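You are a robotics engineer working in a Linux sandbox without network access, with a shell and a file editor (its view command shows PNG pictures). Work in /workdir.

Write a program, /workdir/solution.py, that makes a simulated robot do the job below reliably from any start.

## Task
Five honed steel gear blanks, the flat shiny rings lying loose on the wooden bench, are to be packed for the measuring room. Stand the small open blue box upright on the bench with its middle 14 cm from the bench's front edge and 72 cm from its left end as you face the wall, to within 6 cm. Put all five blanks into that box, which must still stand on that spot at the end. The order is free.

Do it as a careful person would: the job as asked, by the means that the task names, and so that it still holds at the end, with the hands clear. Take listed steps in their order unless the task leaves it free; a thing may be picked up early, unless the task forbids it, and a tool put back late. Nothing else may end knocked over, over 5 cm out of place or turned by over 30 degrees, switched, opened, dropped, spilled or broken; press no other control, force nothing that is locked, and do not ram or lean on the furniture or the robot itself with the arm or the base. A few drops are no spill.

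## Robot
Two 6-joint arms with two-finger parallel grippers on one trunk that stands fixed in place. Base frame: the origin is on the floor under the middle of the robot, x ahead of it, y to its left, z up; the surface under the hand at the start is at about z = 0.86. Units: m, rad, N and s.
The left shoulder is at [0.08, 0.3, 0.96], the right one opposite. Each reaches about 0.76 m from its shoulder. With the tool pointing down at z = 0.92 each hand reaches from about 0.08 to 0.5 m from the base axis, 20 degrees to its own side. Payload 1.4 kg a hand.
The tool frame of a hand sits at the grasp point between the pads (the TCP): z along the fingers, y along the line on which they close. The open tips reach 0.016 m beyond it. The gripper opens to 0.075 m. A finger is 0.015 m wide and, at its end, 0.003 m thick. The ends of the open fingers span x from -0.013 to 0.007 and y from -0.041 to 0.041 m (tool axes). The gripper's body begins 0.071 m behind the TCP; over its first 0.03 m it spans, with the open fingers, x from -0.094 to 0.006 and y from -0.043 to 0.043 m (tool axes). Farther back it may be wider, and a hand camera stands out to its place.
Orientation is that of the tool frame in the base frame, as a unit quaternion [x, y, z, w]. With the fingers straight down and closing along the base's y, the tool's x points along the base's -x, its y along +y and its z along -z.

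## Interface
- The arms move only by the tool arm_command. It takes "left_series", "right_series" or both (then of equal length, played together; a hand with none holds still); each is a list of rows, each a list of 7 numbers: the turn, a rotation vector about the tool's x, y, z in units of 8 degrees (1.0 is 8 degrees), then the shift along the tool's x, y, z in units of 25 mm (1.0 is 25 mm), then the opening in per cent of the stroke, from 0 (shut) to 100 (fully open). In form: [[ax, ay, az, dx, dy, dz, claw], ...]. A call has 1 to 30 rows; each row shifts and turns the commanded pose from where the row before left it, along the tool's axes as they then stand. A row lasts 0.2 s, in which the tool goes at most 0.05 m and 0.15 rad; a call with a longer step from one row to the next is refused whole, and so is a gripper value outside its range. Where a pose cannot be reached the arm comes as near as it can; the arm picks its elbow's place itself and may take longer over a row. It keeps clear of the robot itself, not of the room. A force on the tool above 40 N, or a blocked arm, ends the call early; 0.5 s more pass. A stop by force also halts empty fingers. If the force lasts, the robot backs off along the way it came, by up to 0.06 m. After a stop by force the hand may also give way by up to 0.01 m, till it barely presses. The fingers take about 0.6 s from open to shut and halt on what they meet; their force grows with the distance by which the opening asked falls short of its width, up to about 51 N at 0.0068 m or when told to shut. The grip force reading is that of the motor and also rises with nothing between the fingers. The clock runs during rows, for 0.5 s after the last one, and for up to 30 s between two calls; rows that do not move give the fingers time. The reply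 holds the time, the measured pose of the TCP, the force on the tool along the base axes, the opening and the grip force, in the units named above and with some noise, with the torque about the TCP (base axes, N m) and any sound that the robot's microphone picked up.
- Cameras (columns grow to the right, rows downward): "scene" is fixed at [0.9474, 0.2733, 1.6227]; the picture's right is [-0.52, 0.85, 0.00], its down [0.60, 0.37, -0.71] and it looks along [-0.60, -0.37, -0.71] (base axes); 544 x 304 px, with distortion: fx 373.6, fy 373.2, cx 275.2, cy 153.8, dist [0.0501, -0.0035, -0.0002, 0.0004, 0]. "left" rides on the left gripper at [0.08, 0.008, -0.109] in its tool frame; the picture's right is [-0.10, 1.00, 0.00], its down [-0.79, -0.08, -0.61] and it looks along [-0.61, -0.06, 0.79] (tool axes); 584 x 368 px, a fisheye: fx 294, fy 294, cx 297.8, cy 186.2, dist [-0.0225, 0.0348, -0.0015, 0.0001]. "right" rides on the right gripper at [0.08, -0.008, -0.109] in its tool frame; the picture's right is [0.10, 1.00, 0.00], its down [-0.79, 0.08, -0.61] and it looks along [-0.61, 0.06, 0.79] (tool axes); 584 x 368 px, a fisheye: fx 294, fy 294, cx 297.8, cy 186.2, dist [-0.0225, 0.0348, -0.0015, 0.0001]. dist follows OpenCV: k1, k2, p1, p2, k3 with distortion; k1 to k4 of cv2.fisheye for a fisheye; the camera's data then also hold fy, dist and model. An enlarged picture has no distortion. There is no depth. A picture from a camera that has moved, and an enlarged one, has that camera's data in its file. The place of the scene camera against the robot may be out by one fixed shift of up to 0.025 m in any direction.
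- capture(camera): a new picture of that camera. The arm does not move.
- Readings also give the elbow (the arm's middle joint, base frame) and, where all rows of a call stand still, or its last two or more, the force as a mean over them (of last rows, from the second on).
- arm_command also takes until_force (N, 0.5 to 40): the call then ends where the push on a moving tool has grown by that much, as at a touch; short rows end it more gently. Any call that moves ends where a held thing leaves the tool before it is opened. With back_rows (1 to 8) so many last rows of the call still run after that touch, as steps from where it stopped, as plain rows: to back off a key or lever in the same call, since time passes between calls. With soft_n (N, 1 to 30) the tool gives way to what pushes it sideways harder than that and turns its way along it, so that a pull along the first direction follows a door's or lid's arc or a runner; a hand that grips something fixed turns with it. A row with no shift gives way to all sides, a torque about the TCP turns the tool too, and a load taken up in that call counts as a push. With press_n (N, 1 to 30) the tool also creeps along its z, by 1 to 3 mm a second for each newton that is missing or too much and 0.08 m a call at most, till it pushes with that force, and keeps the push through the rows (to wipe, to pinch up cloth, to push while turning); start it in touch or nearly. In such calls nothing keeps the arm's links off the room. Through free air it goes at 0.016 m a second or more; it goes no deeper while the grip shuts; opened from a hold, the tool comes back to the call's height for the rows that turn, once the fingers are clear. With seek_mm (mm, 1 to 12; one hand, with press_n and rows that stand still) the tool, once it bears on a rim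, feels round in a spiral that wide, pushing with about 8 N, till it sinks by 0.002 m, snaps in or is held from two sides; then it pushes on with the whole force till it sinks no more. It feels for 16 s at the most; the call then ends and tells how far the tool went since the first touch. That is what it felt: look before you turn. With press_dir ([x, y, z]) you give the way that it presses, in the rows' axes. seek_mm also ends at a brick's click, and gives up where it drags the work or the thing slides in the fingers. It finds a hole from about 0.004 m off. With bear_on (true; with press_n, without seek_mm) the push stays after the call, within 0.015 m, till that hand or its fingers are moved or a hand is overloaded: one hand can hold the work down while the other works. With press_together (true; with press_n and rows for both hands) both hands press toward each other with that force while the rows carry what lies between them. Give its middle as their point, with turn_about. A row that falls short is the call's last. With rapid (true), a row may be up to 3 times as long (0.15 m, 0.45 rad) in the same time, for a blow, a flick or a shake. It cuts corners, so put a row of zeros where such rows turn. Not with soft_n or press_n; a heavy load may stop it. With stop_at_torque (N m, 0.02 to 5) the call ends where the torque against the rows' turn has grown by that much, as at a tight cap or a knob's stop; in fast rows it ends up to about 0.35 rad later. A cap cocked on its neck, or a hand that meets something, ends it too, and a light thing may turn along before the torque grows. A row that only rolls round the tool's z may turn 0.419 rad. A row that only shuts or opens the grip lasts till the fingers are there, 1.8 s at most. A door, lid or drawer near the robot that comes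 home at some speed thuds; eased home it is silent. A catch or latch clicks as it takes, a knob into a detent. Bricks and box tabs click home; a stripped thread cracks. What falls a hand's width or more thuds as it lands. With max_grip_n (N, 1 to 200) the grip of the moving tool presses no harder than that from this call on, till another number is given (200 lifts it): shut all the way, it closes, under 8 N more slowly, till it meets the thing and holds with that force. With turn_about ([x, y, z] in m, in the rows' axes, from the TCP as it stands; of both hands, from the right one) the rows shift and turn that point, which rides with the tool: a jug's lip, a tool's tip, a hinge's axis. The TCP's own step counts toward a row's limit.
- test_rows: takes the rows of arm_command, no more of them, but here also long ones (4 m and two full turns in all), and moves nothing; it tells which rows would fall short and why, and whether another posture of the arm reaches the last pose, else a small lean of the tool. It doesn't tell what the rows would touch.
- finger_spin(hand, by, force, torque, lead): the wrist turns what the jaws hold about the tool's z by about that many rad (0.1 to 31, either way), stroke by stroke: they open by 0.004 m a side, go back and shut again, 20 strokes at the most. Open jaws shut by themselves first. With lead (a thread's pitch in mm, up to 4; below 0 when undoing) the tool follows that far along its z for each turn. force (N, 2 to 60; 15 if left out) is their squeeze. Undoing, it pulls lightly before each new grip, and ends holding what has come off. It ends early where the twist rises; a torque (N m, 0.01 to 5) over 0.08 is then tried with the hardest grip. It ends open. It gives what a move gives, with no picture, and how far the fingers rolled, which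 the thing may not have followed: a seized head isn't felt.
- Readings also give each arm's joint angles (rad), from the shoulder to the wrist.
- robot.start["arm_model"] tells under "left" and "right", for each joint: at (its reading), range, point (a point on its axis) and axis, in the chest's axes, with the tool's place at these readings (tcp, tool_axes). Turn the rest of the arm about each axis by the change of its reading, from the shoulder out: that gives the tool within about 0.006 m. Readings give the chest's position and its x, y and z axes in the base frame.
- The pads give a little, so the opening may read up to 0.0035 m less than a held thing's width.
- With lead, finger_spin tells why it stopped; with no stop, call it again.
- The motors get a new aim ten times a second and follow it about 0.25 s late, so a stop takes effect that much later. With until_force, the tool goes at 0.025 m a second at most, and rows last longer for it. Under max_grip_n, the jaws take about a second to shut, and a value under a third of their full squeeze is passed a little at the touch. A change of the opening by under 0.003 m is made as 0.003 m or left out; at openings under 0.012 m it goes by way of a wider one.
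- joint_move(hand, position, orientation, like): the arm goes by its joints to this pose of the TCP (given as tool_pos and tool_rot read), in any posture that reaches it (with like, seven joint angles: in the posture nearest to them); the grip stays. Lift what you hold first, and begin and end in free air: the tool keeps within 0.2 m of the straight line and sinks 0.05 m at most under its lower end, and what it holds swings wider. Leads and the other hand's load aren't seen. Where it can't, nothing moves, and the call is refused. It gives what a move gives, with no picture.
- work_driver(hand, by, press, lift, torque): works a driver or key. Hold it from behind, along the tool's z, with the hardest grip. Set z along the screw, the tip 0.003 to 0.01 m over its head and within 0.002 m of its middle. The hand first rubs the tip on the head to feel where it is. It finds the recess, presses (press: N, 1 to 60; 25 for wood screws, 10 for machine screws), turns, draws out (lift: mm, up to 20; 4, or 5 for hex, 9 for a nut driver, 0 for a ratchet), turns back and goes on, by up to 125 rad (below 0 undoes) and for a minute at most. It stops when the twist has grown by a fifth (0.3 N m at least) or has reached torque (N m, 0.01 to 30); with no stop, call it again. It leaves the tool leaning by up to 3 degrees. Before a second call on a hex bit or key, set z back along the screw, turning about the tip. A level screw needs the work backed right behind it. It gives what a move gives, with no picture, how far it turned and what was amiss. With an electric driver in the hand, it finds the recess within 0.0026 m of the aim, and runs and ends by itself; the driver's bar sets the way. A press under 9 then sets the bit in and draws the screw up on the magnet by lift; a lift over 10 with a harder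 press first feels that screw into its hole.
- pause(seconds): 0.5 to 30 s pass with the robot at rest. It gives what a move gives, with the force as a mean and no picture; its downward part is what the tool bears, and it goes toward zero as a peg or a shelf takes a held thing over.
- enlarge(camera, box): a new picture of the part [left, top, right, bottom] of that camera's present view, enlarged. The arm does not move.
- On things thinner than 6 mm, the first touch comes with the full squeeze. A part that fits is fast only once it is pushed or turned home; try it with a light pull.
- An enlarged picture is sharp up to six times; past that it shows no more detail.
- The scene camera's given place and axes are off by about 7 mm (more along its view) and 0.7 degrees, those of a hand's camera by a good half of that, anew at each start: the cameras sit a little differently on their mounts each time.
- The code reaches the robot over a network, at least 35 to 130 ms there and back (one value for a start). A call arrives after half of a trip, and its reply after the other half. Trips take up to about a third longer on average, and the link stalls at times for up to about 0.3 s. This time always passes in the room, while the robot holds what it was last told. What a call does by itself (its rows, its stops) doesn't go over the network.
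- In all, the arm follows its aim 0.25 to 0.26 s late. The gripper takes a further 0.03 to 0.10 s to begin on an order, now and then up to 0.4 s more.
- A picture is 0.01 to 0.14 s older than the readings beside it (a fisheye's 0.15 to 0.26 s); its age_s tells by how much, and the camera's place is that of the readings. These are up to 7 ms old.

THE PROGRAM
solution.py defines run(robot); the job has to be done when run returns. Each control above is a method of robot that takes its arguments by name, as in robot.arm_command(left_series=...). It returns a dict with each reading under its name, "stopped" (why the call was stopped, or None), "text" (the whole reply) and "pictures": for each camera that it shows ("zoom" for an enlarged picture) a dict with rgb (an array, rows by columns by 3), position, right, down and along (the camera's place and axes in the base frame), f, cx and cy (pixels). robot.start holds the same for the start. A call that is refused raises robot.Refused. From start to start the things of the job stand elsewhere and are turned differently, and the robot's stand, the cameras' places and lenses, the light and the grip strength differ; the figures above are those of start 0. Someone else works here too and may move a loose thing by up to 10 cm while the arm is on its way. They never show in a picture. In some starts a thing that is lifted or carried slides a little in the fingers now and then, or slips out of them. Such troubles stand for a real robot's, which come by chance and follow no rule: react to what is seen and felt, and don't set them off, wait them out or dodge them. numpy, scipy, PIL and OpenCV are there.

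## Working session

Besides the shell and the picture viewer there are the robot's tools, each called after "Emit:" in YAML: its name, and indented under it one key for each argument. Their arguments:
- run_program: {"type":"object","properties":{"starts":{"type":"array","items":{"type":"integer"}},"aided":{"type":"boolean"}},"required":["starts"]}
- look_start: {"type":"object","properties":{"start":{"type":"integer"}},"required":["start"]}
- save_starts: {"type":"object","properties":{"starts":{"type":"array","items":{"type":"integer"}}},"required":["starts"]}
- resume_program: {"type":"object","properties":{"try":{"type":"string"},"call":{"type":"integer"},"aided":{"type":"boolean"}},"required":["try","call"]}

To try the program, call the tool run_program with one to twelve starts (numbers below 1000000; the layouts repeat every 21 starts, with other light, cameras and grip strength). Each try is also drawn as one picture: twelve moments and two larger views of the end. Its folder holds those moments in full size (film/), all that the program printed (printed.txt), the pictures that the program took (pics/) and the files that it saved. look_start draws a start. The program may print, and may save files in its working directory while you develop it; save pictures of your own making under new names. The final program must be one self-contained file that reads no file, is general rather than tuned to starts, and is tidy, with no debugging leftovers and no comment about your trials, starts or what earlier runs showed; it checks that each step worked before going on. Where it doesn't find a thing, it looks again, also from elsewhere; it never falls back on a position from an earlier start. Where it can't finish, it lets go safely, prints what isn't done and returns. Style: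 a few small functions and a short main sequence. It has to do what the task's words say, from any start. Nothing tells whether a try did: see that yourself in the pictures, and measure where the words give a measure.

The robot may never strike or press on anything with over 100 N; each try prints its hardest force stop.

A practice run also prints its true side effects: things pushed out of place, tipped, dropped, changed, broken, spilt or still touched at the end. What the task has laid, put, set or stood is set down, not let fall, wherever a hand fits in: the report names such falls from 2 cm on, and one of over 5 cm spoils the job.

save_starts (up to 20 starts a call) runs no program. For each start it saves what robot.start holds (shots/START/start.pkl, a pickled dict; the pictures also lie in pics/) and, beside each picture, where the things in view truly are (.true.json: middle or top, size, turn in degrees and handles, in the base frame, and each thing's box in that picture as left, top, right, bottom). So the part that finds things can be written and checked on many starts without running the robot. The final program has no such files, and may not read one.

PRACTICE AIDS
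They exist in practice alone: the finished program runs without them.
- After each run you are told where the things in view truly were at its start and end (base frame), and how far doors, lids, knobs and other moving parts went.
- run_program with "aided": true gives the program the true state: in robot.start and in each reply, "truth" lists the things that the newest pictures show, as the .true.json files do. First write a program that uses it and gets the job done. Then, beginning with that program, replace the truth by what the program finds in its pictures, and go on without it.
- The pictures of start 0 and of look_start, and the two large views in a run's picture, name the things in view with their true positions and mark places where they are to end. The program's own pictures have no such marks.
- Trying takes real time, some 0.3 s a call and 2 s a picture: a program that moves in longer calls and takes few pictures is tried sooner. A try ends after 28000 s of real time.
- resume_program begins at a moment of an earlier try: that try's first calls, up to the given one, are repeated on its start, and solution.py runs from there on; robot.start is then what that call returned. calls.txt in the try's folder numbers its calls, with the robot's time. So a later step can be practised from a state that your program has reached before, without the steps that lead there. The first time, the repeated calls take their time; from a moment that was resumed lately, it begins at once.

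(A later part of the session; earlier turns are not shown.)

Emit:
run_program:
  starts: [44,45,46,47,48,49,50,51,52,53,54,55]
  aided: false

```text
start 44: the program ran to its end; ended at 496 s after 349 calls; force stops 0; side effects: none; picture: runs/021_start44/film.png
truly, at the start (base frame, m): sample box middle [0.628, -0.05, 0.9], turned 90.0 degrees; checking bench top top [0.74, -0.08, 0.86], turned 90.0 degrees; honed gear blank middle [0.379, 0.269, 0.866], turned 90.0 degrees; honed gear blank middle [0.508, 0.28, 0.866], turned -160.0 degrees; honed gear blank middle [0.399, -0.191, 0.866], turned -22.0 degrees; honed gear blank middle [0.513, -0.18, 0.866], turned -86.0 degrees; honed gear blank middle [0.437, 0.129, 0.866], turned -160.0 degrees; green peg tray middle [0.688, -0.415, 0.893], turned -90.0 degrees; top bench drawer middle [0.546, -0.57, 0.71], slid to 0.0 (shut 0.0, open 0.42); blue peg tray middle [0.688, 0.255, 0.893], turned -90.0 degrees; sponge middle [0.688, 0.5, 0.876]
truly, at the end (base frame, m): sample box middle [0.488, 0.003, 0.9], turned -179.0 degrees; checking bench top top [0.74, -0.08, 0.86], turned 90.0 degrees; honed gear blank middle [0.486, 0.009, 0.917], turned -160.0 degrees; honed gear blank middle [0.488, 0.014, 0.894], turned -31.0 degrees; honed gear blank middle [0.49, 0.017, 0.882], turned -95.0 degrees; honed gear blank middle [0.488, -0.009, 0.905], turned -150.0 degrees; blue peg tray middle [0.688, 0.255, 0.893], turned -90.0 degrees
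truly, parts that move: top bench drawer slides from 0 (shut) to 420 (open) mm: 0 at the start, 0 to 0 on the way, 0 at the end; parts scale tare button slides from 0 (shut) to 2 (open) mm: -0 at the start, -0 to -0 on the way, -0 at the end; gauge plunger slides from 0 (shut) to 28 (open) mm: -0 at the start, -0 to -0 on the way, -0 at the end; demagnetiser switch turns from 0 (shut) to 90 (open) degrees: 0 at the start, 0 to 0 on the way, 0 at the end
stopped in row 2 (left hand): the held thing left the tool; the commanded pose is now the measured one
Done: the box stands on its spot with all five blanks in it.

start 45: the program ran to its end; ended at 701 s after 493 calls; force stops 0; side effects: none; picture: runs/021_start45/film.png
truly, at the start (base frame, m): sample box middle [0.681, -0.131, 0.9], turned 144.0 degrees; checking bench top top [0.74, -0.13, 0.86], turned 90.0 degrees; honed gear blank middle [0.373, 0.19, 0.866], turned 90.0 degrees; honed gear blank middle [0.497, 0.221, 0.866], turned -157.0 degrees; honed gear blank middle [0.383, -0.219, 0.866], turned -49.0 degrees; honed gear blank middle [0.499, -0.255, 0.866], turned 94.0 degrees; honed gear blank middle [0.433, 0.1, 0.866], turned 90.0 degrees; blue peg tray middle [0.683, 0.205, 0.893], turned -90.0 degrees; sponge middle [0.683, 0.45, 0.876]; green peg tray middle [0.683, -0.465, 0.893], turned -90.0 degrees; top bench drawer middle [0.546, -0.62, 0.71], slid to 0.0 (shut 0.0, open 0.42)
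truly, at the end (base frame, m): sample box middle [0.485, -0.025, 0.9], turned -178.0 degrees; checking bench top top [0.74, -0.13, 0.86], turned 90.0 degrees; honed gear blank middle [0.483, -0.037, 0.905], turned 104.0 degrees; honed gear blank middle [0.486, -0.036, 0.893], turned -148.0 degrees; honed gear blank middle [0.486, -0.006, 0.882], turned -57.0 degrees; honed gear blank middle [0.485, -0.011, 0.87], turned 87.0 degrees; honed gear blank middle [0.484, -0.032, 0.917], turned 142.0 degrees
truly, parts that move: top bench drawer slides from 0 (shut) to 420 (open) mm: 0 at the start, 0 to 0 on the way, 0 at the end; parts scale tare button slides from 0 (shut) to 2 (open) mm: -0 at the start, -0 to -0 on the way, -0 at the end; gauge plunger slides from 0 (shut) to 28 (open) mm: -0 at the start, -0 to -0 on the way, -0 at the end; demagnetiser switch turns from 0 (shut) to 90 (open) degrees: 0 at the start, 0 to 0 on the way, 0 at the end
a blank is no longer where it was seen
stopped in row 4 (right hand): the held thing left the tool; the commanded pose is now the measured one
stopped in row 7 (left hand): the held thing left the tool; the commanded pose is now the measured one
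Done: the box stands on its spot with all five blanks in it.

start 46: the program ran to its end; ended at 446 s after 313 calls; force stops 0; side effects: none; picture: runs/021_start46/film.png
truly, at the start (base frame, m): sample box middle [0.68, -0.083, 0.9], turned 90.0 degrees; checking bench top top [0.74, -0.08, 0.86], turned 90.0 degrees; honed gear blank middle [0.383, 0.189, 0.866], turned 99.0 degrees; honed gear blank middle [0.53, 0.298, 0.866], turned 117.0 degrees; honed gear blank middle [0.381, -0.226, 0.866], turned -107.0 degrees; honed gear blank middle [0.528, -0.163, 0.866], turned 52.0 degrees; honed gear blank middle [0.49, 0.117, 0.866], turned 90.0 degrees; blue peg tray middle [0.74, 0.222, 0.893], turned -90.0 degrees; sponge middle [0.74, 0.467, 0.876]; top bench drawer middle [0.546, -0.57, 0.71], slid to 0.0 (shut 0.0, open 0.42)
truly, at the end (base frame, m): sample box middle [0.48, -0.013, 0.9], turned -180.0 degrees; checking bench top top [0.74, -0.08, 0.86], turned 90.0 degrees; honed gear blank middle [0.48, -0.025, 0.882], turned 112.0 degrees; honed gear blank middle [0.482, -0.022, 0.918], turned -120.0 degrees; honed gear blank middle [0.479, -0.004, 0.906], turned 41.0 degrees; honed gear blank middle [0.48, -0.024, 0.894], turned 102.0 degrees
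truly, parts that move: top bench drawer slides from 0 (shut) to 420 (open) mm: 0 at the start, 0 to 0 on the way, 0 at the end; gauge plunger slides from 0 (shut) to 28 (open) mm: -0 at the start, -0 to -0 on the way, -0 at the end; parts scale tare button slides from 0 (shut) to 2 (open) mm: -0 at the start, -0 to -0 on the way, -0 at the end; demagnetiser switch turns from 0 (shut) to 90 (open) degrees: 0 at the start, 0 to 0 on the way, 0 at the end
stopped in row 7 (right hand): the held thing left the tool; the commanded pose is now the measured one
Done: the box stands on its spot with all five blanks in it.

start 47: the program ran to its end; ended at 499 s after 348 calls; force stops 0; side effects: none; picture: runs/021_start47/film.png
truly, at the start (base frame, m): sample box middle [0.646, -0.053, 0.9], turned 11.0 degrees; checking bench top top [0.74, -0.08, 0.86], turned 90.0 degrees; honed gear blank middle [0.407, 0.359, 0.866], turned -14.0 degrees; honed gear blank middle [0.563, 0.338, 0.866], turned -126.0 degrees; honed gear blank middle [0.403, -0.226, 0.866], turned -64.0 degrees; honed gear blank middle [0.553, -0.225, 0.866], turned -62.0 degrees; honed gear blank middle [0.484, 0.144, 0.866], turned -38.0 degrees; top bench drawer middle [0.546, -0.57, 0.71], slid to 0.0 (shut 0.0, open 0.42); blue peg tray middle [0.74, 0.295, 0.893], turned -90.0 degrees; green peg tray middle [0.74, -0.375, 0.893], turned -90.0 degrees
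truly, at the end (base frame, m): sample box middle [0.483, 0.01, 0.9], turned 3.0 degrees; checking bench top top [0.74, -0.08, 0.86], turned 90.0 degrees; honed gear blank middle [0.485, 0.003, 0.917], turned 2.0 degrees; honed gear blank middle [0.484, -0.003, 0.882], turned -119.0 degrees; honed gear blank middle [0.484, 0.021, 0.894], turned -72.0 degrees; honed gear blank middle [0.483, 0.019, 0.905], turned -70.0 degrees
truly, parts that move: top bench drawer slides from 0 (shut) to 420 (open) mm: 0 at the start, 0 to 0 on the way, 0 at the end; gauge plunger slides from 0 (shut) to 28 (open) mm: -0 at the start, -0 to -0 on the way, -0 at the end; parts scale tare button slides from 0 (shut) to 2 (open) mm: -0 at the start, -0 to -0 on the way, -0 at the end; demagnetiser switch turns from 0 (shut) to 90 (open) degrees: 0 at the start, 0 to 0 on the way, 0 at the end
stopped in row 13 (left hand): the held thing left the tool; the commanded pose is now the measured one
stopped in row 6 (right hand): the held thing left the tool; the commanded pose is now the measured one
Done: the box stands on its spot with all five blanks in it.

start 48: the program ran to its end; ended at 444 s after 314 calls; force stops 0; side effects: none; picture: runs/021_start48/film.png
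truly, at the start (base frame, m): sample box middle [0.628, -0.061, 0.9], turned 37.0 degrees; checking bench top top [0.69, -0.13, 0.86], turned 90.0 degrees; honed gear blank middle [0.359, 0.278, 0.866], turned -98.0 degrees; honed gear blank middle [0.468, 0.22, 0.866], turned 85.0 degrees; honed gear blank middle [0.334, -0.23, 0.866], turned -94.0 degrees; honed gear blank middle [0.523, -0.225, 0.866], turned -142.0 degrees; honed gear blank middle [0.409, 0.097, 0.866], turned 105.0 degrees; green peg tray middle [0.635, -0.465, 0.893], turned -90.0 degrees; blue peg tray middle [0.635, 0.205, 0.893], turned -90.0 degrees; sponge middle [0.635, 0.45, 0.876]; top bench drawer middle [0.496, -0.62, 0.71], slid to 0.0 (shut 0.0, open 0.42)
truly, at the end (base frame, m): sample box middle [0.444, -0.053, 0.9], turned 1.0 degrees; checking bench top top [0.69, -0.13, 0.86], turned 90.0 degrees; honed gear blank middle [0.445, -0.059, 0.917], turned -94.0 degrees; honed gear blank middle [0.445, -0.064, 0.905], turned 98.0 degrees; honed gear blank middle [0.445, -0.069, 0.882], turned -99.0 degrees; honed gear blank middle [0.444, -0.07, 0.87], turned -144.0 degrees; honed gear blank middle [0.443, -0.068, 0.893], turned 82.0 degrees; sponge middle [0.635, 0.45, 0.876]; green peg tray middle [0.635, -0.465, 0.893], turned -90.0 degrees; blue peg tray middle [0.635, 0.205, 0.893], turned -90.0 degrees
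truly, parts that move: top bench drawer slides from 0 (shut) to 420 (open) mm: 0 at the start, 0 to 0 on the way, 0 at the end; gauge plunger slides from 0 (shut) to 28 (open) mm: -0 at the start, -0 to -0 on the way, -0 at the end; parts scale tare button slides from 0 (shut) to 2 (open) mm: -0 at the start, -0 to -0 on the way, -0 at the end; demagnetiser switch turns from 0 (shut) to 90 (open) degrees: 0 at the start, 0 to 0 on the way, 0 at the end
Done: the box stands on its spot with all five blanks in it.

start 49: the program ran to its end; ended at 473 s after 329 calls; force stops 0; side effects: none; picture: runs/021_start49/film.png
truly, at the start (base frame, m): sample box middle [0.728, -0.061, 0.9], turned 88.0 degrees; checking bench top top [0.79, -0.08, 0.86], turned 90.0 degrees; honed gear blank middle [0.434, 0.166, 0.866], turned 176.0 degrees; honed gear blank middle [0.602, 0.24, 0.866], turned 116.0 degrees; honed gear blank middle [0.42, -0.159, 0.866], turned 0.0 degrees; honed gear blank middle [0.592, -0.226, 0.866], turned -161.0 degrees; honed gear blank middle [0.54, 0.121, 0.866], turned 90.0 degrees; top bench drawer middle [0.596, -0.57, 0.71], slid to 0.0 (shut 0.0, open 0.42); blue peg tray middle [0.79, 0.226, 0.893], turned -90.0 degrees; green peg tray middle [0.79, -0.444, 0.893], turned -90.0 degrees; sponge middle [0.79, 0.471, 0.876]
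truly, at the end (base frame, m): sample box middle [0.529, -0.003, 0.9], turned -178.0 degrees; checking bench top top [0.79, -0.08, 0.86], turned 90.0 degrees; honed gear blank middle [0.53, -0.01, 0.917], turned -175.0 degrees; honed gear blank middle [0.53, -0.014, 0.893], turned 119.0 degrees; honed gear blank middle [0.531, 0.011, 0.882], turned -14.0 degrees; honed gear blank middle [0.53, 0.017, 0.87], turned -177.0 degrees; honed gear blank middle [0.53, -0.012, 0.905], turned 100.0 degrees
truly, parts that move: top bench drawer slides from 0 (shut) to 420 (open) mm: 0 at the start, 0 to 0 on the way, 0 at the end; gauge plunger slides from 0 (shut) to 28 (open) mm: -0 at the start, -0 to -0 on the way, -0 at the end; demagnetiser switch turns from 0 (shut) to 90 (open) degrees: 0 at the start, 0 to 0 on the way, 0 at the end; parts scale tare button slides from 0 (shut) to 2 (open) mm: -0 at the start, -0 to -0 on the way, -0 at the end
stopped in row 6 (left hand): the held thing left the tool; the commanded pose is now the measured one
Done: the box stands on its spot with all five blanks in it.

start 50: the program ran to its end; ended at 412 s after 287 calls; force stops 0; side effects: none; picture: runs/021_start50/film.png
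truly, at the start (base frame, m): sample box middle [0.684, -0.156, 0.9], turned -42.0 degrees; checking bench top top [0.74, -0.18, 0.86], turned 90.0 degrees; honed gear blank middle [0.373, 0.207, 0.866], turned 92.0 degrees; honed gear blank middle [0.505, 0.229, 0.866], turned -19.0 degrees; honed gear blank middle [0.381, -0.248, 0.866], turned 78.0 degrees; honed gear blank middle [0.5, -0.323, 0.866], turned 14.0 degrees; honed gear blank middle [0.401, 0.069, 0.866], turned -88.0 degrees; sponge middle [0.682, 0.4, 0.876]; blue peg tray middle [0.682, 0.155, 0.893], turned -90.0 degrees; green peg tray middle [0.682, -0.515, 0.893], turned -90.0 degrees
truly, at the end (base frame, m): sample box middle [0.489, -0.099, 0.9], turned 3.0 degrees; checking bench top top [0.74, -0.18, 0.86], turned 90.0 degrees; honed gear blank middle [0.493, -0.088, 0.905], turned 60.0 degrees; honed gear blank middle [0.492, -0.109, 0.917], turned 0.0 degrees; honed gear blank middle [0.493, -0.113, 0.881], turned 16.0 degrees; honed gear blank middle [0.489, -0.087, 0.893], turned -116.0 degrees; sponge middle [0.682, 0.4, 0.876]
truly, parts that move: top bench drawer slides from 0 (shut) to 420 (open) mm: 0 at the start, 0 to 0 on the way, 0 at the end; parts scale tare button slides from 0 (shut) to 2 (open) mm: -0 at the start, -0 to -0 on the way, -0 at the end; gauge plunger slides from 0 (shut) to 28 (open) mm: -0 at the start, -0 to -0 on the way, -0 at the end
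Done: the box stands on its spot with all five blanks in it.

start 51: the program ran to its end; ended at 463 s after 313 calls; force stops 0; side effects: none; picture: runs/021_start51/film.png
truly, at the start (base frame, m): sample box middle [0.693, -0.046, 0.9], turned -29.0 degrees; checking bench top top [0.74, -0.08, 0.86], turned 90.0 degrees; honed gear blank middle [0.374, 0.24, 0.866], turned 90.0 degrees; honed gear blank middle [0.503, 0.278, 0.866], turned -47.0 degrees; honed gear blank middle [0.396, -0.285, 0.866], turned -157.0 degrees; honed gear blank middle [0.543, -0.176, 0.866], turned 136.0 degrees; honed gear blank middle [0.437, 0.141, 0.866], turned 179.0 degrees; blue peg tray middle [0.684, 0.255, 0.893], turned -90.0 degrees; green peg tray middle [0.684, -0.415, 0.893], turned -90.0 degrees; top bench drawer middle [0.546, -0.57, 0.71], slid to 0.0 (shut 0.0, open 0.42); sponge middle [0.684, 0.5, 0.876]
truly, at the end (base frame, m): sample box middle [0.491, -0.003, 0.9], turned 1.0 degrees; checking bench top top [0.74, -0.08, 0.86], turned 90.0 degrees; honed gear blank middle [0.491, -0.01, 0.917], turned 100.0 degrees; honed gear blank middle [0.49, -0.013, 0.905], turned -43.0 degrees; honed gear blank middle [0.493, 0.011, 0.882], turned -160.0 degrees; honed gear blank middle [0.493, -0.017, 0.893], turned -178.0 degrees; blue peg tray middle [0.684, 0.255, 0.893], turned -90.0 degrees; green peg tray middle [0.684, -0.415, 0.893], turned -90.0 degrees
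truly, parts that move: top bench drawer slides from 0 (shut) to 420 (open) mm: 0 at the start, 0 to 0 on the way, 0 at the end; parts scale tare button slides from 0 (shut) to 2 (open) mm: -0 at the start, -0 to -0 on the way, -0 at the end; gauge plunger slides from 0 (shut) to 28 (open) mm: -0 at the start, -0 to -0 on the way, -0 at the end; demagnetiser switch turns from 0 (shut) to 90 (open) degrees: 0 at the start, 0 to 0 on the way, 0 at the end
a blank is no longer where it was seen
Done: the box stands on its spot with all five blanks in it.

start 52: the program ran to its end; ended at 458 s after 317 calls; force stops 0; side effects: none; picture: runs/021_start52/film.png
truly, at the start (base frame, m): sample box middle [0.627, -0.032, 0.9], turned 104.0 degrees; checking bench top top [0.74, -0.13, 0.86], turned 90.0 degrees; honed gear blank middle [0.424, 0.306, 0.866], turned 73.0 degrees; honed gear blank middle [0.545, 0.231, 0.866], turned -171.0 degrees; honed gear blank middle [0.449, -0.232, 0.866], turned 130.0 degrees; honed gear blank middle [0.596, -0.2, 0.866], turned -171.0 degrees; honed gear blank middle [0.476, 0.086, 0.866], turned -91.0 degrees; green peg tray middle [0.74, -0.445, 0.893], turned -90.0 degrees; top bench drawer middle [0.546, -0.62, 0.71], slid to 0.0 (shut 0.0, open 0.42); blue peg tray middle [0.74, 0.225, 0.893], turned -90.0 degrees
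truly, at the end (base frame, m): sample box middle [0.486, -0.056, 0.9], turned -176.0 degrees; checking bench top top [0.74, -0.13, 0.86], turned 90.0 degrees; honed gear blank middle [0.488, -0.065, 0.905], turned 73.0 degrees; honed gear blank middle [0.484, -0.063, 0.917], turned -164.0 degrees; honed gear blank middle [0.488, -0.041, 0.87], turned 123.0 degrees; honed gear blank middle [0.49, -0.069, 0.881], turned -176.0 degrees; honed gear blank middle [0.49, -0.07, 0.893], turned -116.0 degrees
truly, parts that move: top bench drawer slides from 0 (shut) to 420 (open) mm: 0 at the start, 0 to 0 on the way, 0 at the end; gauge plunger slides from 0 (shut) to 28 (open) mm: -0 at the start, -0 to -0 on the way, -0 at the end; parts scale tare button slides from 0 (shut) to 2 (open) mm: -0 at the start, -0 to -0 on the way, -0 at the end; demagnetiser switch turns from 0 (shut) to 90 (open) degrees: 0 at the start, 0 to 0 on the way, 0 at the end
stopped in row 2 (right hand): the held thing left the tool; the commanded pose is now the measured one
Done: the box stands on its spot with all five blanks in it.

start 53: the program ran to its end; ended at 486 s after 326 calls; force stops 0; side effects: none; picture: runs/021_start53/film.png
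truly, at the start (base frame, m): sample box middle [0.678, 0.069, 0.9], turned -89.0 degrees; checking bench top top [0.74, 0.02, 0.86], turned 90.0 degrees; honed gear blank middle [0.421, 0.345, 0.866], turned 174.0 degrees; honed gear blank middle [0.535, 0.327, 0.866], turned 172.0 degrees; honed gear blank middle [0.381, -0.196, 0.866], turned 120.0 degrees; honed gear blank middle [0.551, -0.223, 0.866], turned -174.0 degrees; honed gear blank middle [0.49, 0.222, 0.866], turned 90.0 degrees; top bench drawer middle [0.546, -0.47, 0.71], slid to 0.0 (shut 0.0, open 0.42); green peg tray middle [0.74, -0.343, 0.893], turned -90.0 degrees; middle bench drawer middle [0.539, -0.47, 0.512], slid to 0.0 (shut 0.0, open 0.42); blue peg tray middle [0.74, 0.327, 0.893], turned -90.0 degrees
truly, at the end (base frame, m): sample box middle [0.489, 0.09, 0.9], turned -180.0 degrees; checking bench top top [0.74, 0.02, 0.86], turned 90.0 degrees; honed gear blank middle [0.49, 0.109, 0.87], turned 168.0 degrees; honed gear blank middle [0.494, 0.1, 0.906], turned 105.0 degrees; honed gear blank middle [0.489, 0.095, 0.917], turned 176.0 degrees; honed gear blank middle [0.49, 0.077, 0.894], turned 92.0 degrees
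truly, parts that move: top bench drawer slides from 0 (shut) to 420 (open) mm: 0 at the start, 0 to 0 on the way, 0 at the end; middle bench drawer slides from 0 (shut) to 420 (open) mm: 0 at the start, 0 to 0 on the way, 0 at the end; gauge plunger slides from 0 (shut) to 28 (open) mm: -0 at the start, -0 to -0 on the way, -0 at the end; parts scale tare button slides from 0 (shut) to 2 (open) mm: -0 at the start, -0 to -0 on the way, -0 at the end; demagnetiser switch turns from 0 (shut) to 90 (open) degrees: 0 at the start, 0 to 0 on the way, 0 at the end
a blank is no longer where it was seen
Done: the box stands on its spot with all five blanks in it.

start 54: the program ran to its end; ended at 417 s after 293 calls; force stops 0; side effects: none; picture: runs/021_start54/film.png
truly, at the start (base frame, m): sample box middle [0.693, -0.183, 0.9], turned -179.0 degrees; checking bench top top [0.74, -0.13, 0.86], turned 90.0 degrees; honed gear blank middle [0.438, 0.183, 0.866], turned 64.0 degrees; honed gear blank middle [0.56, 0.163, 0.866], turned 90.0 degrees; honed gear blank middle [0.439, -0.367, 0.866], turned 3.0 degrees; honed gear blank middle [0.569, -0.412, 0.866], turned -74.0 degrees; honed gear blank middle [0.49, 0.073, 0.866], turned 90.0 degrees; blue peg tray middle [0.74, 0.178, 0.893], turned -90.0 degrees; sponge middle [0.74, 0.423, 0.876]; top bench drawer middle [0.546, -0.62, 0.71], slid to 0.0 (shut 0.0, open 0.42)
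truly, at the end (base frame, m): sample box middle [0.478, -0.053, 0.9], turned -179.0 degrees; checking bench top top [0.74, -0.13, 0.86], turned 90.0 degrees; honed gear blank middle [0.479, -0.065, 0.893], turned 77.0 degrees; honed gear blank middle [0.477, -0.061, 0.905], turned 100.0 degrees; honed gear blank middle [0.481, -0.037, 0.881], turned -73.0 degrees; honed gear blank middle [0.478, -0.061, 0.917], turned 104.0 degrees
truly, parts that move: top bench drawer slides from 0 (shut) to 420 (open) mm: 0 at the start, 0 to 0 on the way, 0 at the end; gauge plunger slides from 0 (shut) to 28 (open) mm: -0 at the start, -0 to -0 on the way, -0 at the end; demagnetiser switch turns from 0 (shut) to 90 (open) degrees: 0 at the start, 0 to 0 on the way, 0 at the end; middle bench drawer slides from 0 (shut) to 420 (open) mm: 0 at the start, 0 to 0 on the way, 0 at the end; parts scale tare button slides from 0 (shut) to 2 (open) mm: -0 at the start, -0 to -0 on the way, -0 at the end
Done: the box stands on its spot with all five blanks in it.

start 55: the program ran to its end; ended at 467 s after 313 calls; force stops 0; side effects: none; picture: runs/021_start55/film.png
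truly, at the start (base frame, m): sample box middle [0.631, -0.06, 0.9], turned -112.0 degrees; checking bench top top [0.79, -0.13, 0.86], turned 90.0 degrees; honed gear blank middle [0.439, 0.303, 0.866], turned 160.0 degrees; honed gear blank middle [0.59, 0.262, 0.866], turned -97.0 degrees; honed gear blank middle [0.444, -0.198, 0.866], turned -115.0 degrees; honed gear blank middle [0.595, -0.23, 0.866], turned -176.0 degrees; honed gear blank middle [0.55, 0.108, 0.866], turned 175.0 degrees; blue peg tray middle [0.79, 0.24, 0.893], turned -90.0 degrees; green peg tray middle [0.79, -0.43, 0.893], turned -90.0 degrees; top bench drawer middle [0.596, -0.62, 0.71], slid to 0.0 (shut 0.0, open 0.42); sponge middle [0.79, 0.485, 0.876]
truly, at the end (base frame, m): sample box middle [0.536, -0.055, 0.9], turned 179.0 degrees; checking bench top top [0.79, -0.13, 0.86], turned 90.0 degrees; honed gear blank middle [0.539, -0.071, 0.893], turned 160.0 degrees; honed gear blank middle [0.537, -0.063, 0.917], turned -93.0 degrees; honed gear blank middle [0.539, -0.066, 0.905], turned -171.0 degrees
truly, parts that move: top bench drawer slides from 0 (shut) to 420 (open) mm: 0 at the start, 0 to 0 on the way, 0 at the end; gauge plunger slides from 0 (shut) to 28 (open) mm: -0 at the start, -0 to -0 on the way, -0 at the end; parts scale tare button slides from 0 (shut) to 2 (open) mm: -0 at the start, -0 to -0 on the way, -0 at the end; demagnetiser switch turns from 0 (shut) to 90 (open) degrees: 0 at the start, 0 to 0 on the way, 0 at the end
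stopped in row 7 (right hand): the held thing left the tool; the commanded pose is now the measured one
Done: the box stands on its spot with all five blanks in it.
```

Emit:
run_program:
  starts: [56,57,58,59,60,61,62,63,64]
  aided: false

```text
start 56: the program ran to its end; ended at 444 s after 300 calls; force stops 0; side effects: none; picture: runs/022_start56/film.png
truly, at the start (base frame, m): sample box middle [0.639, 0.039, 0.9], turned -119.0 degrees; checking bench top top [0.79, -0.03, 0.86], turned 90.0 degrees; honed gear blank middle [0.442, 0.304, 0.866], turned -3.0 degrees; honed gear blank middle [0.607, 0.347, 0.866], turned 7.0 degrees; honed gear blank middle [0.477, -0.174, 0.866], turned 67.0 degrees; honed gear blank middle [0.602, -0.206, 0.866], turned -112.0 degrees; honed gear blank middle [0.567, 0.211, 0.866], turned 138.0 degrees; top bench drawer middle [0.596, -0.52, 0.71], slid to 0.0 (shut 0.0, open 0.42); blue peg tray middle [0.79, 0.341, 0.893], turned -90.0 degrees; green peg tray middle [0.79, -0.329, 0.893], turned -90.0 degrees
truly, at the end (base frame, m): sample box middle [0.533, 0.067, 0.9], turned -179.0 degrees; checking bench top top [0.79, -0.03, 0.86], turned 90.0 degrees; honed gear blank middle [0.537, 0.054, 0.894], turned 5.0 degrees; honed gear blank middle [0.537, 0.056, 0.906], turned 93.0 degrees; honed gear blank middle [0.537, 0.078, 0.917], turned -120.0 degrees
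truly, parts that move: top bench drawer slides from 0 (shut) to 420 (open) mm: 0 at the start, 0 to 0 on the way, 0 at the end; gauge plunger slides from 0 (shut) to 28 (open) mm: -0 at the start, -0 to -0 on the way, -0 at the end; parts scale tare button slides from 0 (shut) to 2 (open) mm: -0 at the start, -0 to -0 on the way, -0 at the end; demagnetiser switch turns from 0 (shut) to 90 (open) degrees: 0 at the start, 0 to 0 on the way, 0 at the end
Done: the box stands on its spot with all five blanks in it.

start 57: the program ran to its end; ended at 432 s after 302 calls; force stops 0; side effects: none; picture: runs/022_start57/film.png
truly, at the start (base frame, m): sample box middle [0.665, -0.015, 0.9], turned 173.0 degrees; checking bench top top [0.79, -0.03, 0.86], turned 90.0 degrees; honed gear blank middle [0.437, 0.29, 0.866], turned 90.0 degrees; honed gear blank middle [0.557, 0.319, 0.866], turned -102.0 degrees; honed gear blank middle [0.439, -0.265, 0.866], turned 85.0 degrees; honed gear blank middle [0.538, -0.136, 0.866], turned 177.0 degrees; honed gear blank middle [0.48, 0.189, 0.866], turned 1.0 degrees; top bench drawer middle [0.596, -0.52, 0.71], slid to 0.0 (shut 0.0, open 0.42); blue peg tray middle [0.747, 0.305, 0.893], turned -90.0 degrees; green peg tray middle [0.747, -0.365, 0.893], turned -90.0 degrees
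truly, at the end (base frame, m): sample box middle [0.537, 0.052, 0.9], turned 180.0 degrees; checking bench top top [0.79, -0.03, 0.86], turned 90.0 degrees; honed gear blank middle [0.539, 0.037, 0.882], turned 92.0 degrees; honed gear blank middle [0.541, 0.063, 0.918], turned 72.0 degrees; honed gear blank middle [0.54, 0.065, 0.906], turned 162.0 degrees; honed gear blank middle [0.537, 0.04, 0.894], turned 6.0 degrees
truly, parts that move: top bench drawer slides from 0 (shut) to 420 (open) mm: 0 at the start, 0 to 0 on the way, 0 at the end; parts scale tare button slides from 0 (shut) to 2 (open) mm: -0 at the start, -0 to -0 on the way, -0 at the end; gauge plunger slides from 0 (shut) to 28 (open) mm: -0 at the start, -0 to -0 on the way, -0 at the end; demagnetiser switch turns from 0 (shut) to 90 (open) degrees: 0 at the start, 0 to 0 on the way, 0 at the end
Done: the box stands on its spot with all five blanks in it.

start 58: the program ran to its end; ended at 474 s after 339 calls; force stops 0; side effects: none; picture: runs/022_start58/film.png
truly, at the start (base frame, m): sample box middle [0.671, -0.071, 0.9], turned 26.0 degrees; checking bench top top [0.74, -0.18, 0.86], turned 90.0 degrees; honed gear blank middle [0.381, 0.208, 0.866], turned -5.0 degrees; honed gear blank middle [0.563, 0.217, 0.866], turned -60.0 degrees; honed gear blank middle [0.465, -0.282, 0.866], turned -151.0 degrees; honed gear blank middle [0.656, -0.245, 0.866], turned -21.0 degrees; honed gear blank middle [0.504, 0.075, 0.866], turned -86.0 degrees; blue peg tray middle [0.74, 0.193, 0.893], turned -90.0 degrees; sponge middle [0.74, 0.438, 0.876]; green peg tray middle [0.74, -0.477, 0.893], turned -90.0 degrees; top bench drawer middle [0.546, -0.67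, 0.71], slid to 0.0 (shut 0.0, open 0.42)
truly, at the end (base frame, m): sample box middle [0.489, -0.103, 0.9], turned 3.0 degrees; checking bench top top [0.74, -0.18, 0.86], turned 90.0 degrees; honed gear blank middle [0.493, -0.093, 0.905], turned -57.0 degrees; honed gear blank middle [0.493, -0.114, 0.917], turned -48.0 degrees; honed gear blank middle [0.494, -0.09, 0.893], turned -25.0 degrees
truly, parts that move: top bench drawer slides from 0 (shut) to 420 (open) mm: 0 at the start, 0 to 0 on the way, 0 at the end; gauge plunger slides from 0 (shut) to 28 (open) mm: -0 at the start, -0 to -0 on the way, -0 at the end; parts scale tare button slides from 0 (shut) to 2 (open) mm: -0 at the start, -0 to -0 on the way, -0 at the end; demagnetiser switch turns from 0 (shut) to 90 (open) degrees: 0 at the start, 0 to 0 on the way, 0 at the end
stopped in row 8 (right hand): the held thing left the tool; the commanded pose is now the measured one
Done: the box stands on its spot with all five blanks in it.

start 59: the program ran to its end; ended at 503 s after 360 calls; force stops 0; side effects: none; picture: runs/022_start59/film.png
truly, at the start (base frame, m): sample box middle [0.588, -0.051, 0.9], turned 18.0 degrees; checking bench top top [0.79, -0.03, 0.86], turned 90.0 degrees; honed gear blank middle [0.423, 0.315, 0.866], turned -6.0 degrees; honed gear blank middle [0.543, 0.328, 0.866], turned 173.0 degrees; honed gear blank middle [0.447, -0.116, 0.866], turned -157.0 degrees; honed gear blank middle [0.552, -0.264, 0.866], turned -85.0 degrees; honed gear blank middle [0.521, 0.188, 0.866], turned -175.0 degrees; top bench drawer middle [0.596, -0.52, 0.71], slid to 0.0 (shut 0.0, open 0.42); green peg tray middle [0.749, -0.365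, 0.893], turned -90.0 degrees; blue peg tray middle [0.749, 0.305, 0.893], turned -90.0 degrees
truly, at the end (base frame, m): sample box middle [0.531, 0.044, 0.9], turned 1.0 degrees; checking bench top top [0.79, -0.03, 0.86], turned 90.0 degrees; honed gear blank middle [0.533, 0.034, 0.894], turned -6.0 degrees; honed gear blank middle [0.532, 0.031, 0.882], turned 174.0 degrees; honed gear blank middle [0.534, 0.034, 0.906], turned -179.0 degrees; honed gear blank middle [0.535, 0.053, 0.917], turned -89.0 degrees
truly, parts that move: top bench drawer slides from 0 (shut) to 420 (open) mm: 0 at the start, 0 to 0 on the way, 0 at the end; gauge plunger slides from 0 (shut) to 28 (open) mm: -0 at the start, -0 to -0 on the way, -0 at the end; parts scale tare button slides from 0 (shut) to 2 (open) mm: -0 at the start, -0 to -0 on the way, -0 at the end; demagnetiser switch turns from 0 (shut) to 90 (open) degrees: 0 at the start, 0 to 0 on the way, 0 at the end; middle bench drawer slides from 0 (shut) to 420 (open) mm: 0 at the start, 0 to 0 on the way, 0 at the end
stopped in row 6 (left hand): the held thing left the tool; the commanded pose is now the measured one
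stopped in row 8 (left hand): the held thing left the tool; the commanded pose is now the measured one
Done: the box stands on its spot with all five blanks in it.

start 60: the program ran to its end; ended at 573 s after 395 calls; force stops 0; side effects: none; picture: runs/022_start60/film.png
truly, at the start (base frame, m): sample box middle [0.581, -0.057, 0.9], turned -118.0 degrees; checking bench top top [0.74, -0.08, 0.86], turned 90.0 degrees; honed gear blank middle [0.389, 0.282, 0.866], turned 176.0 degrees; honed gear blank middle [0.549, 0.291, 0.866], turned -168.0 degrees; honed gear blank middle [0.406, -0.294, 0.866], turned 110.0 degrees; honed gear blank middle [0.556, -0.302, 0.866], turned 61.0 degrees; honed gear blank middle [0.504, 0.171, 0.866], turned -171.0 degrees; top bench drawer middle [0.546, -0.57, 0.71], slid to 0.0 (shut 0.0, open 0.42); blue peg tray middle [0.74, 0.292, 0.893], turned -90.0 degrees; green peg tray middle [0.74, -0.378, 0.893], turned -90.0 degrees
truly, at the end (base frame, m): sample box middle [0.487, -0.012, 0.9], turned -180.0 degrees; checking bench top top [0.74, -0.08, 0.86], turned 90.0 degrees; honed gear blank middle [0.489, -0.021, 0.905], turned 179.0 degrees; honed gear blank middle [0.49, -0.019, 0.917], turned -168.0 degrees; honed gear blank middle [0.489, 0.001, 0.881], turned 52.0 degrees; honed gear blank middle [0.49, -0.026, 0.893], turned -163.0 degrees
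truly, parts that move: top bench drawer slides from 0 (shut) to 420 (open) mm: 0 at the start, 0 to 0 on the way, 0 at the end; gauge plunger slides from 0 (shut) to 28 (open) mm: -0 at the start, -0 to -0 on the way, -0 at the end; parts scale tare button slides from 0 (shut) to 2 (open) mm: -0 at the start, -0 to -0 on the way, -0 at the end; demagnetiser switch turns from 0 (shut) to 90 (open) degrees: 0 at the start, 0 to 0 on the way, 0 at the end; middle bench drawer slides from 0 (shut) to 420 (open) mm: 0 at the start, 0 to 0 on the way, 0 at the end
stopped in row 5 (right hand): the held thing left the tool; the commanded pose is now the measured one
stopped in row 7 (right hand): the held thing left the tool; the commanded pose is now the measured one
Done: the box stands on its spot with all five blanks in it.

start 61: the program ran to its end; ended at 483 s after 343 calls; force stops 0; side effects: none; picture: runs/022_start61/film.png
truly, at the start (base frame, m): sample box middle [0.688, -0.047, 0.9], turned 95.0 degrees; checking bench top top [0.74, -0.08, 0.86], turned 90.0 degrees; honed gear blank middle [0.398, 0.283, 0.866], turned -77.0 degrees; honed gear blank middle [0.512, 0.271, 0.866], turned -76.0 degrees; honed gear blank middle [0.403, -0.153, 0.866], turned 175.0 degrees; honed gear blank middle [0.5, -0.309, 0.866], turned 143.0 degrees; honed gear blank middle [0.451, 0.139, 0.866], turned 130.0 degrees; green peg tray middle [0.698, -0.415, 0.893], turned -90.0 degrees; top bench drawer middle [0.546, -0.57, 0.71], slid to 0.0 (shut 0.0, open 0.42); blue peg tray middle [0.698, 0.255, 0.893], turned -90.0 degrees; sponge middle [0.698, 0.5, 0.876]
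truly, at the end (base frame, m): sample box middle [0.475, 0.003, 0.9], turned 179.0 degrees; checking bench top top [0.74, -0.08, 0.86], turned 90.0 degrees; honed gear blank middle [0.475, -0.009, 0.894], turned -76.0 degrees; honed gear blank middle [0.475, -0.013, 0.87], turned -76.0 degrees; honed gear blank middle [0.473, -0.006, 0.906], turned -163.0 degrees; honed gear blank middle [0.476, 0.01, 0.917], turned 142.0 degrees; honed gear blank middle [0.475, -0.009, 0.882], turned 138.0 degrees
truly, parts that move: top bench drawer slides from 0 (shut) to 420 (open) mm: 0 at the start, 0 to 0 on the way, 0 at the end; parts scale tare button slides from 0 (shut) to 2 (open) mm: -0 at the start, -0 to -0 on the way, -0 at the end; gauge plunger slides from 0 (shut) to 28 (open) mm: -0 at the start, -0 to -0 on the way, -0 at the end; demagnetiser switch turns from 0 (shut) to 90 (open) degrees: 0 at the start, 0 to 0 on the way, 0 at the end; middle bench drawer slides from 0 (shut) to 420 (open) mm: 0 at the start, 0 to 0 on the way, 0 at the end
a blank is no longer where it was seen
stopped in row 6 (right hand): the held thing left the tool; the commanded pose is now the measured one
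Done: the box stands on its spot with all five blanks in it.

start 62: the program ran to its end; ended at 406 s after 287 calls; force stops 0; side effects: none; picture: runs/022_start62/film.png
truly, at the start (base frame, m): sample box middle [0.693, -0.063, 0.9], turned -90.0 degrees; checking bench top top [0.74, -0.08, 0.86], turned 90.0 degrees; honed gear blank middle [0.391, 0.267, 0.866], turned 78.0 degrees; honed gear blank middle [0.518, 0.282, 0.866], turned 113.0 degrees; honed gear blank middle [0.43, -0.313, 0.866], turned -12.0 degrees; honed gear blank middle [0.5, -0.164, 0.866], turned 174.0 degrees; honed gear blank middle [0.462, 0.124, 0.866], turned 84.0 degrees; blue peg tray middle [0.698, 0.255, 0.893], turned -90.0 degrees; top bench drawer middle [0.546, -0.57, 0.71], slid to 0.0 (shut 0.0, open 0.42); green peg tray middle [0.698, -0.415, 0.893], turned -90.0 degrees; sponge middle [0.698, 0.5, 0.876]
truly, at the end (base frame, m): sample box middle [0.49, -0.012, 0.9], turned 0.0 degrees; checking bench top top [0.74, -0.08, 0.86], turned 90.0 degrees; honed gear blank middle [0.488, -0.021, 0.917], turned 83.0 degrees; honed gear blank middle [0.49, -0.024, 0.905], turned 119.0 degrees; honed gear blank middle [0.493, 0.002, 0.882], turned -16.0 degrees; honed gear blank middle [0.491, 0.002, 0.87], turned 162.0 degrees; honed gear blank middle [0.489, -0.026, 0.893], turned 97.0 degrees
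truly, parts that move: top bench drawer slides from 0 (shut) to 420 (open) mm: 0 at the start, 0 to 0 on the way, 0 at the end; parts scale tare button slides from 0 (shut) to 2 (open) mm: -0 at the start, -0 to -0 on the way, -0 at the end; gauge plunger slides from 0 (shut) to 28 (open) mm: -0 at the start, -0 to -0 on the way, -0 at the end; demagnetiser switch turns from 0 (shut) to 90 (open) degrees: 0 at the start, 0 to 0 on the way, 0 at the end; middle bench drawer slides from 0 (shut) to 420 (open) mm: 0 at the start, 0 to 0 on the way, 0 at the end
Done: the box stands on its spot with all five blanks in it.

start 63: the program ran to its end; ended at 405 s after 288 calls; force stops 0; side effects: none; picture: runs/022_start63/film.png
truly, at the start (base frame, m): sample box middle [0.632, -0.114, 0.9], turned -173.0 degrees; checking bench top top [0.69, -0.23, 0.86], turned 90.0 degrees; honed gear blank middle [0.35, 0.202, 0.866], turned 81.0 degrees; honed gear blank middle [0.506, 0.235, 0.866], turned -17.0 degrees; honed gear blank middle [0.368, -0.284, 0.866], turned -74.0 degrees; honed gear blank middle [0.559, -0.277, 0.866], turned 178.0 degrees; honed gear blank middle [0.424, 0.021, 0.866], turned -64.0 degrees; sponge middle [0.69, 0.386, 0.876]; blue peg tray middle [0.69, 0.141, 0.893], turned -90.0 degrees; chip brush middle [0.701, 0.48, 0.89], turned -180.0 degrees; green peg tray middle [0.69, -0.529, 0.893], turned -90.0 degrees
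truly, at the end (base frame, m): sample box middle [0.443, -0.15, 0.9], turned 179.0 degrees; checking bench top top [0.69, -0.23, 0.86], turned 90.0 degrees; honed gear blank middle [0.447, -0.14, 0.905], turned 51.0 degrees; honed gear blank middle [0.446, -0.161, 0.917], turned -11.0 degrees; honed gear blank middle [0.442, -0.167, 0.882], turned -82.0 degrees; sponge middle [0.69, 0.386, 0.876]
truly, parts that move: top bench drawer slides from 0 (shut) to 420 (open) mm: 0 at the start, 0 to 0 on the way, 0 at the end; gauge plunger slides from 0 (shut) to 28 (open) mm: -0 at the start, -0 to -0 on the way, -0 at the end; parts scale tare button slides from 0 (shut) to 2 (open) mm: -0 at the start, -0 to -0 on the way, -0 at the end; demagnetiser switch turns from 0 (shut) to 90 (open) degrees: 0 at the start, 0 to 0 on the way, 0 at the end
Done: the box stands on its spot with all five blanks in it.

start 64: the program ran to its end; ended at 422 s after 304 calls; force stops 0; side effects: none; picture: runs/022_start64/film.png
truly, at the start (base frame, m): sample box middle [0.674, -0.128, 0.9], turned 23.0 degrees; checking bench top top [0.79, -0.13, 0.86], turned 90.0 degrees; honed gear blank middle [0.438, 0.257, 0.866], turned -142.0 degrees; honed gear blank middle [0.569, 0.216, 0.866], turned -132.0 degrees; honed gear blank middle [0.469, -0.241, 0.866], turned 89.0 degrees; honed gear blank middle [0.571, -0.29, 0.866], turned 90.0 degrees; honed gear blank middle [0.501, 0.1, 0.866], turned 90.0 degrees; green peg tray middle [0.751, -0.465, 0.893], turned -90.0 degrees; top bench drawer middle [0.596, -0.62, 0.71], slid to 0.0 (shut 0.0, open 0.42)
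truly, at the end (base frame, m): sample box middle [0.528, -0.046, 0.9], turned 0.0 degrees; checking bench top top [0.79, -0.13, 0.86], turned 90.0 degrees; honed gear blank middle [0.53, -0.058, 0.905], turned -136.0 degrees; honed gear blank middle [0.531, -0.061, 0.917], turned -124.0 degrees; honed gear blank middle [0.529, -0.03, 0.881], turned 86.0 degrees; honed gear blank middle [0.532, -0.058, 0.893], turned 74.0 degrees
truly, parts that move: top bench drawer slides from 0 (shut) to 420 (open) mm: 0 at the start, 0 to 0 on the way, 0 at the end; gauge plunger slides from 0 (shut) to 28 (open) mm: -0 at the start, -0 to -0 on the way, -0 at the end; parts scale tare button slides from 0 (shut) to 2 (open) mm: -0 at the start, -0 to -0 on the way, -0 at the end; demagnetiser switch turns from 0 (shut) to 90 (open) degrees: 0 at the start, 0 to 0 on the way, 0 at the end
Done: the box stands on its spot with all five blanks in it.
```

```bash
cd /workdir; python - <<'E'
import glob,cv2,numpy as np
ims=[]
for d in sorted(glob.glob('runs/02[12]_*')):
    f=sorted(glob.glob(d+'/film/*'))
    im=cv2.imread(d+'/film.png')[400:590,960:1280]
    cv2.putText(im,d.split('_')[-1],(230,14),0,0.5,(0,255,255),1);ims.append(im)
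ims+=[0*ims[0]]*(25-len(ims))
cv2.imwrite('viz/a.png',np.vstack([np.hstack(ims[i:i+5]) for i in range(0,25,5)]))
E
cmp solution.py final_v1.py && echo same; grep -c "left the tool" runs/02[12]_*/printed.txt | awk -F: '$2>0{n++;s+=$2}END{print n,s}'; grep -l "no longer" runs/02[12]_*/printed.txt | wc -l; cat runs/02[12]_*/printed.txt | sed -E 's/row [0-9]+ \(\w+/row/' | sort | uniq -c
```

```text
same
11 15
4
     21 Done: the box stands on its spot with all five blanks in it.
      4 a blank is no longer where it was seen
     15 stopped in row hand): the held thing left the tool; the commanded pose is now the measured one
```

View /workdir/viz/a.png

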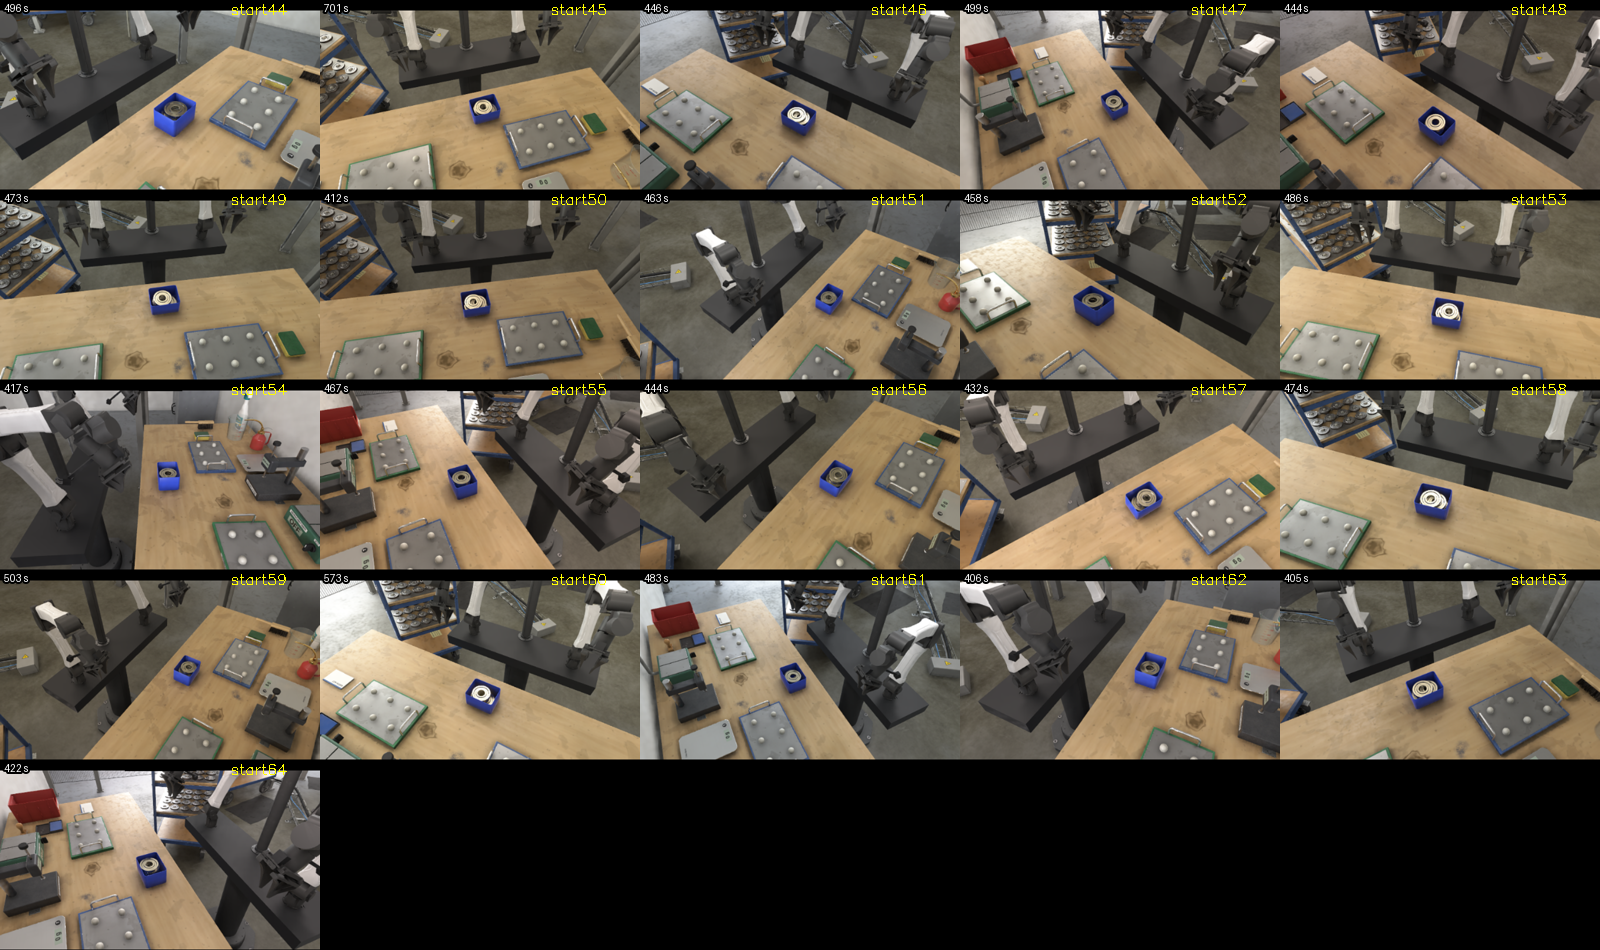

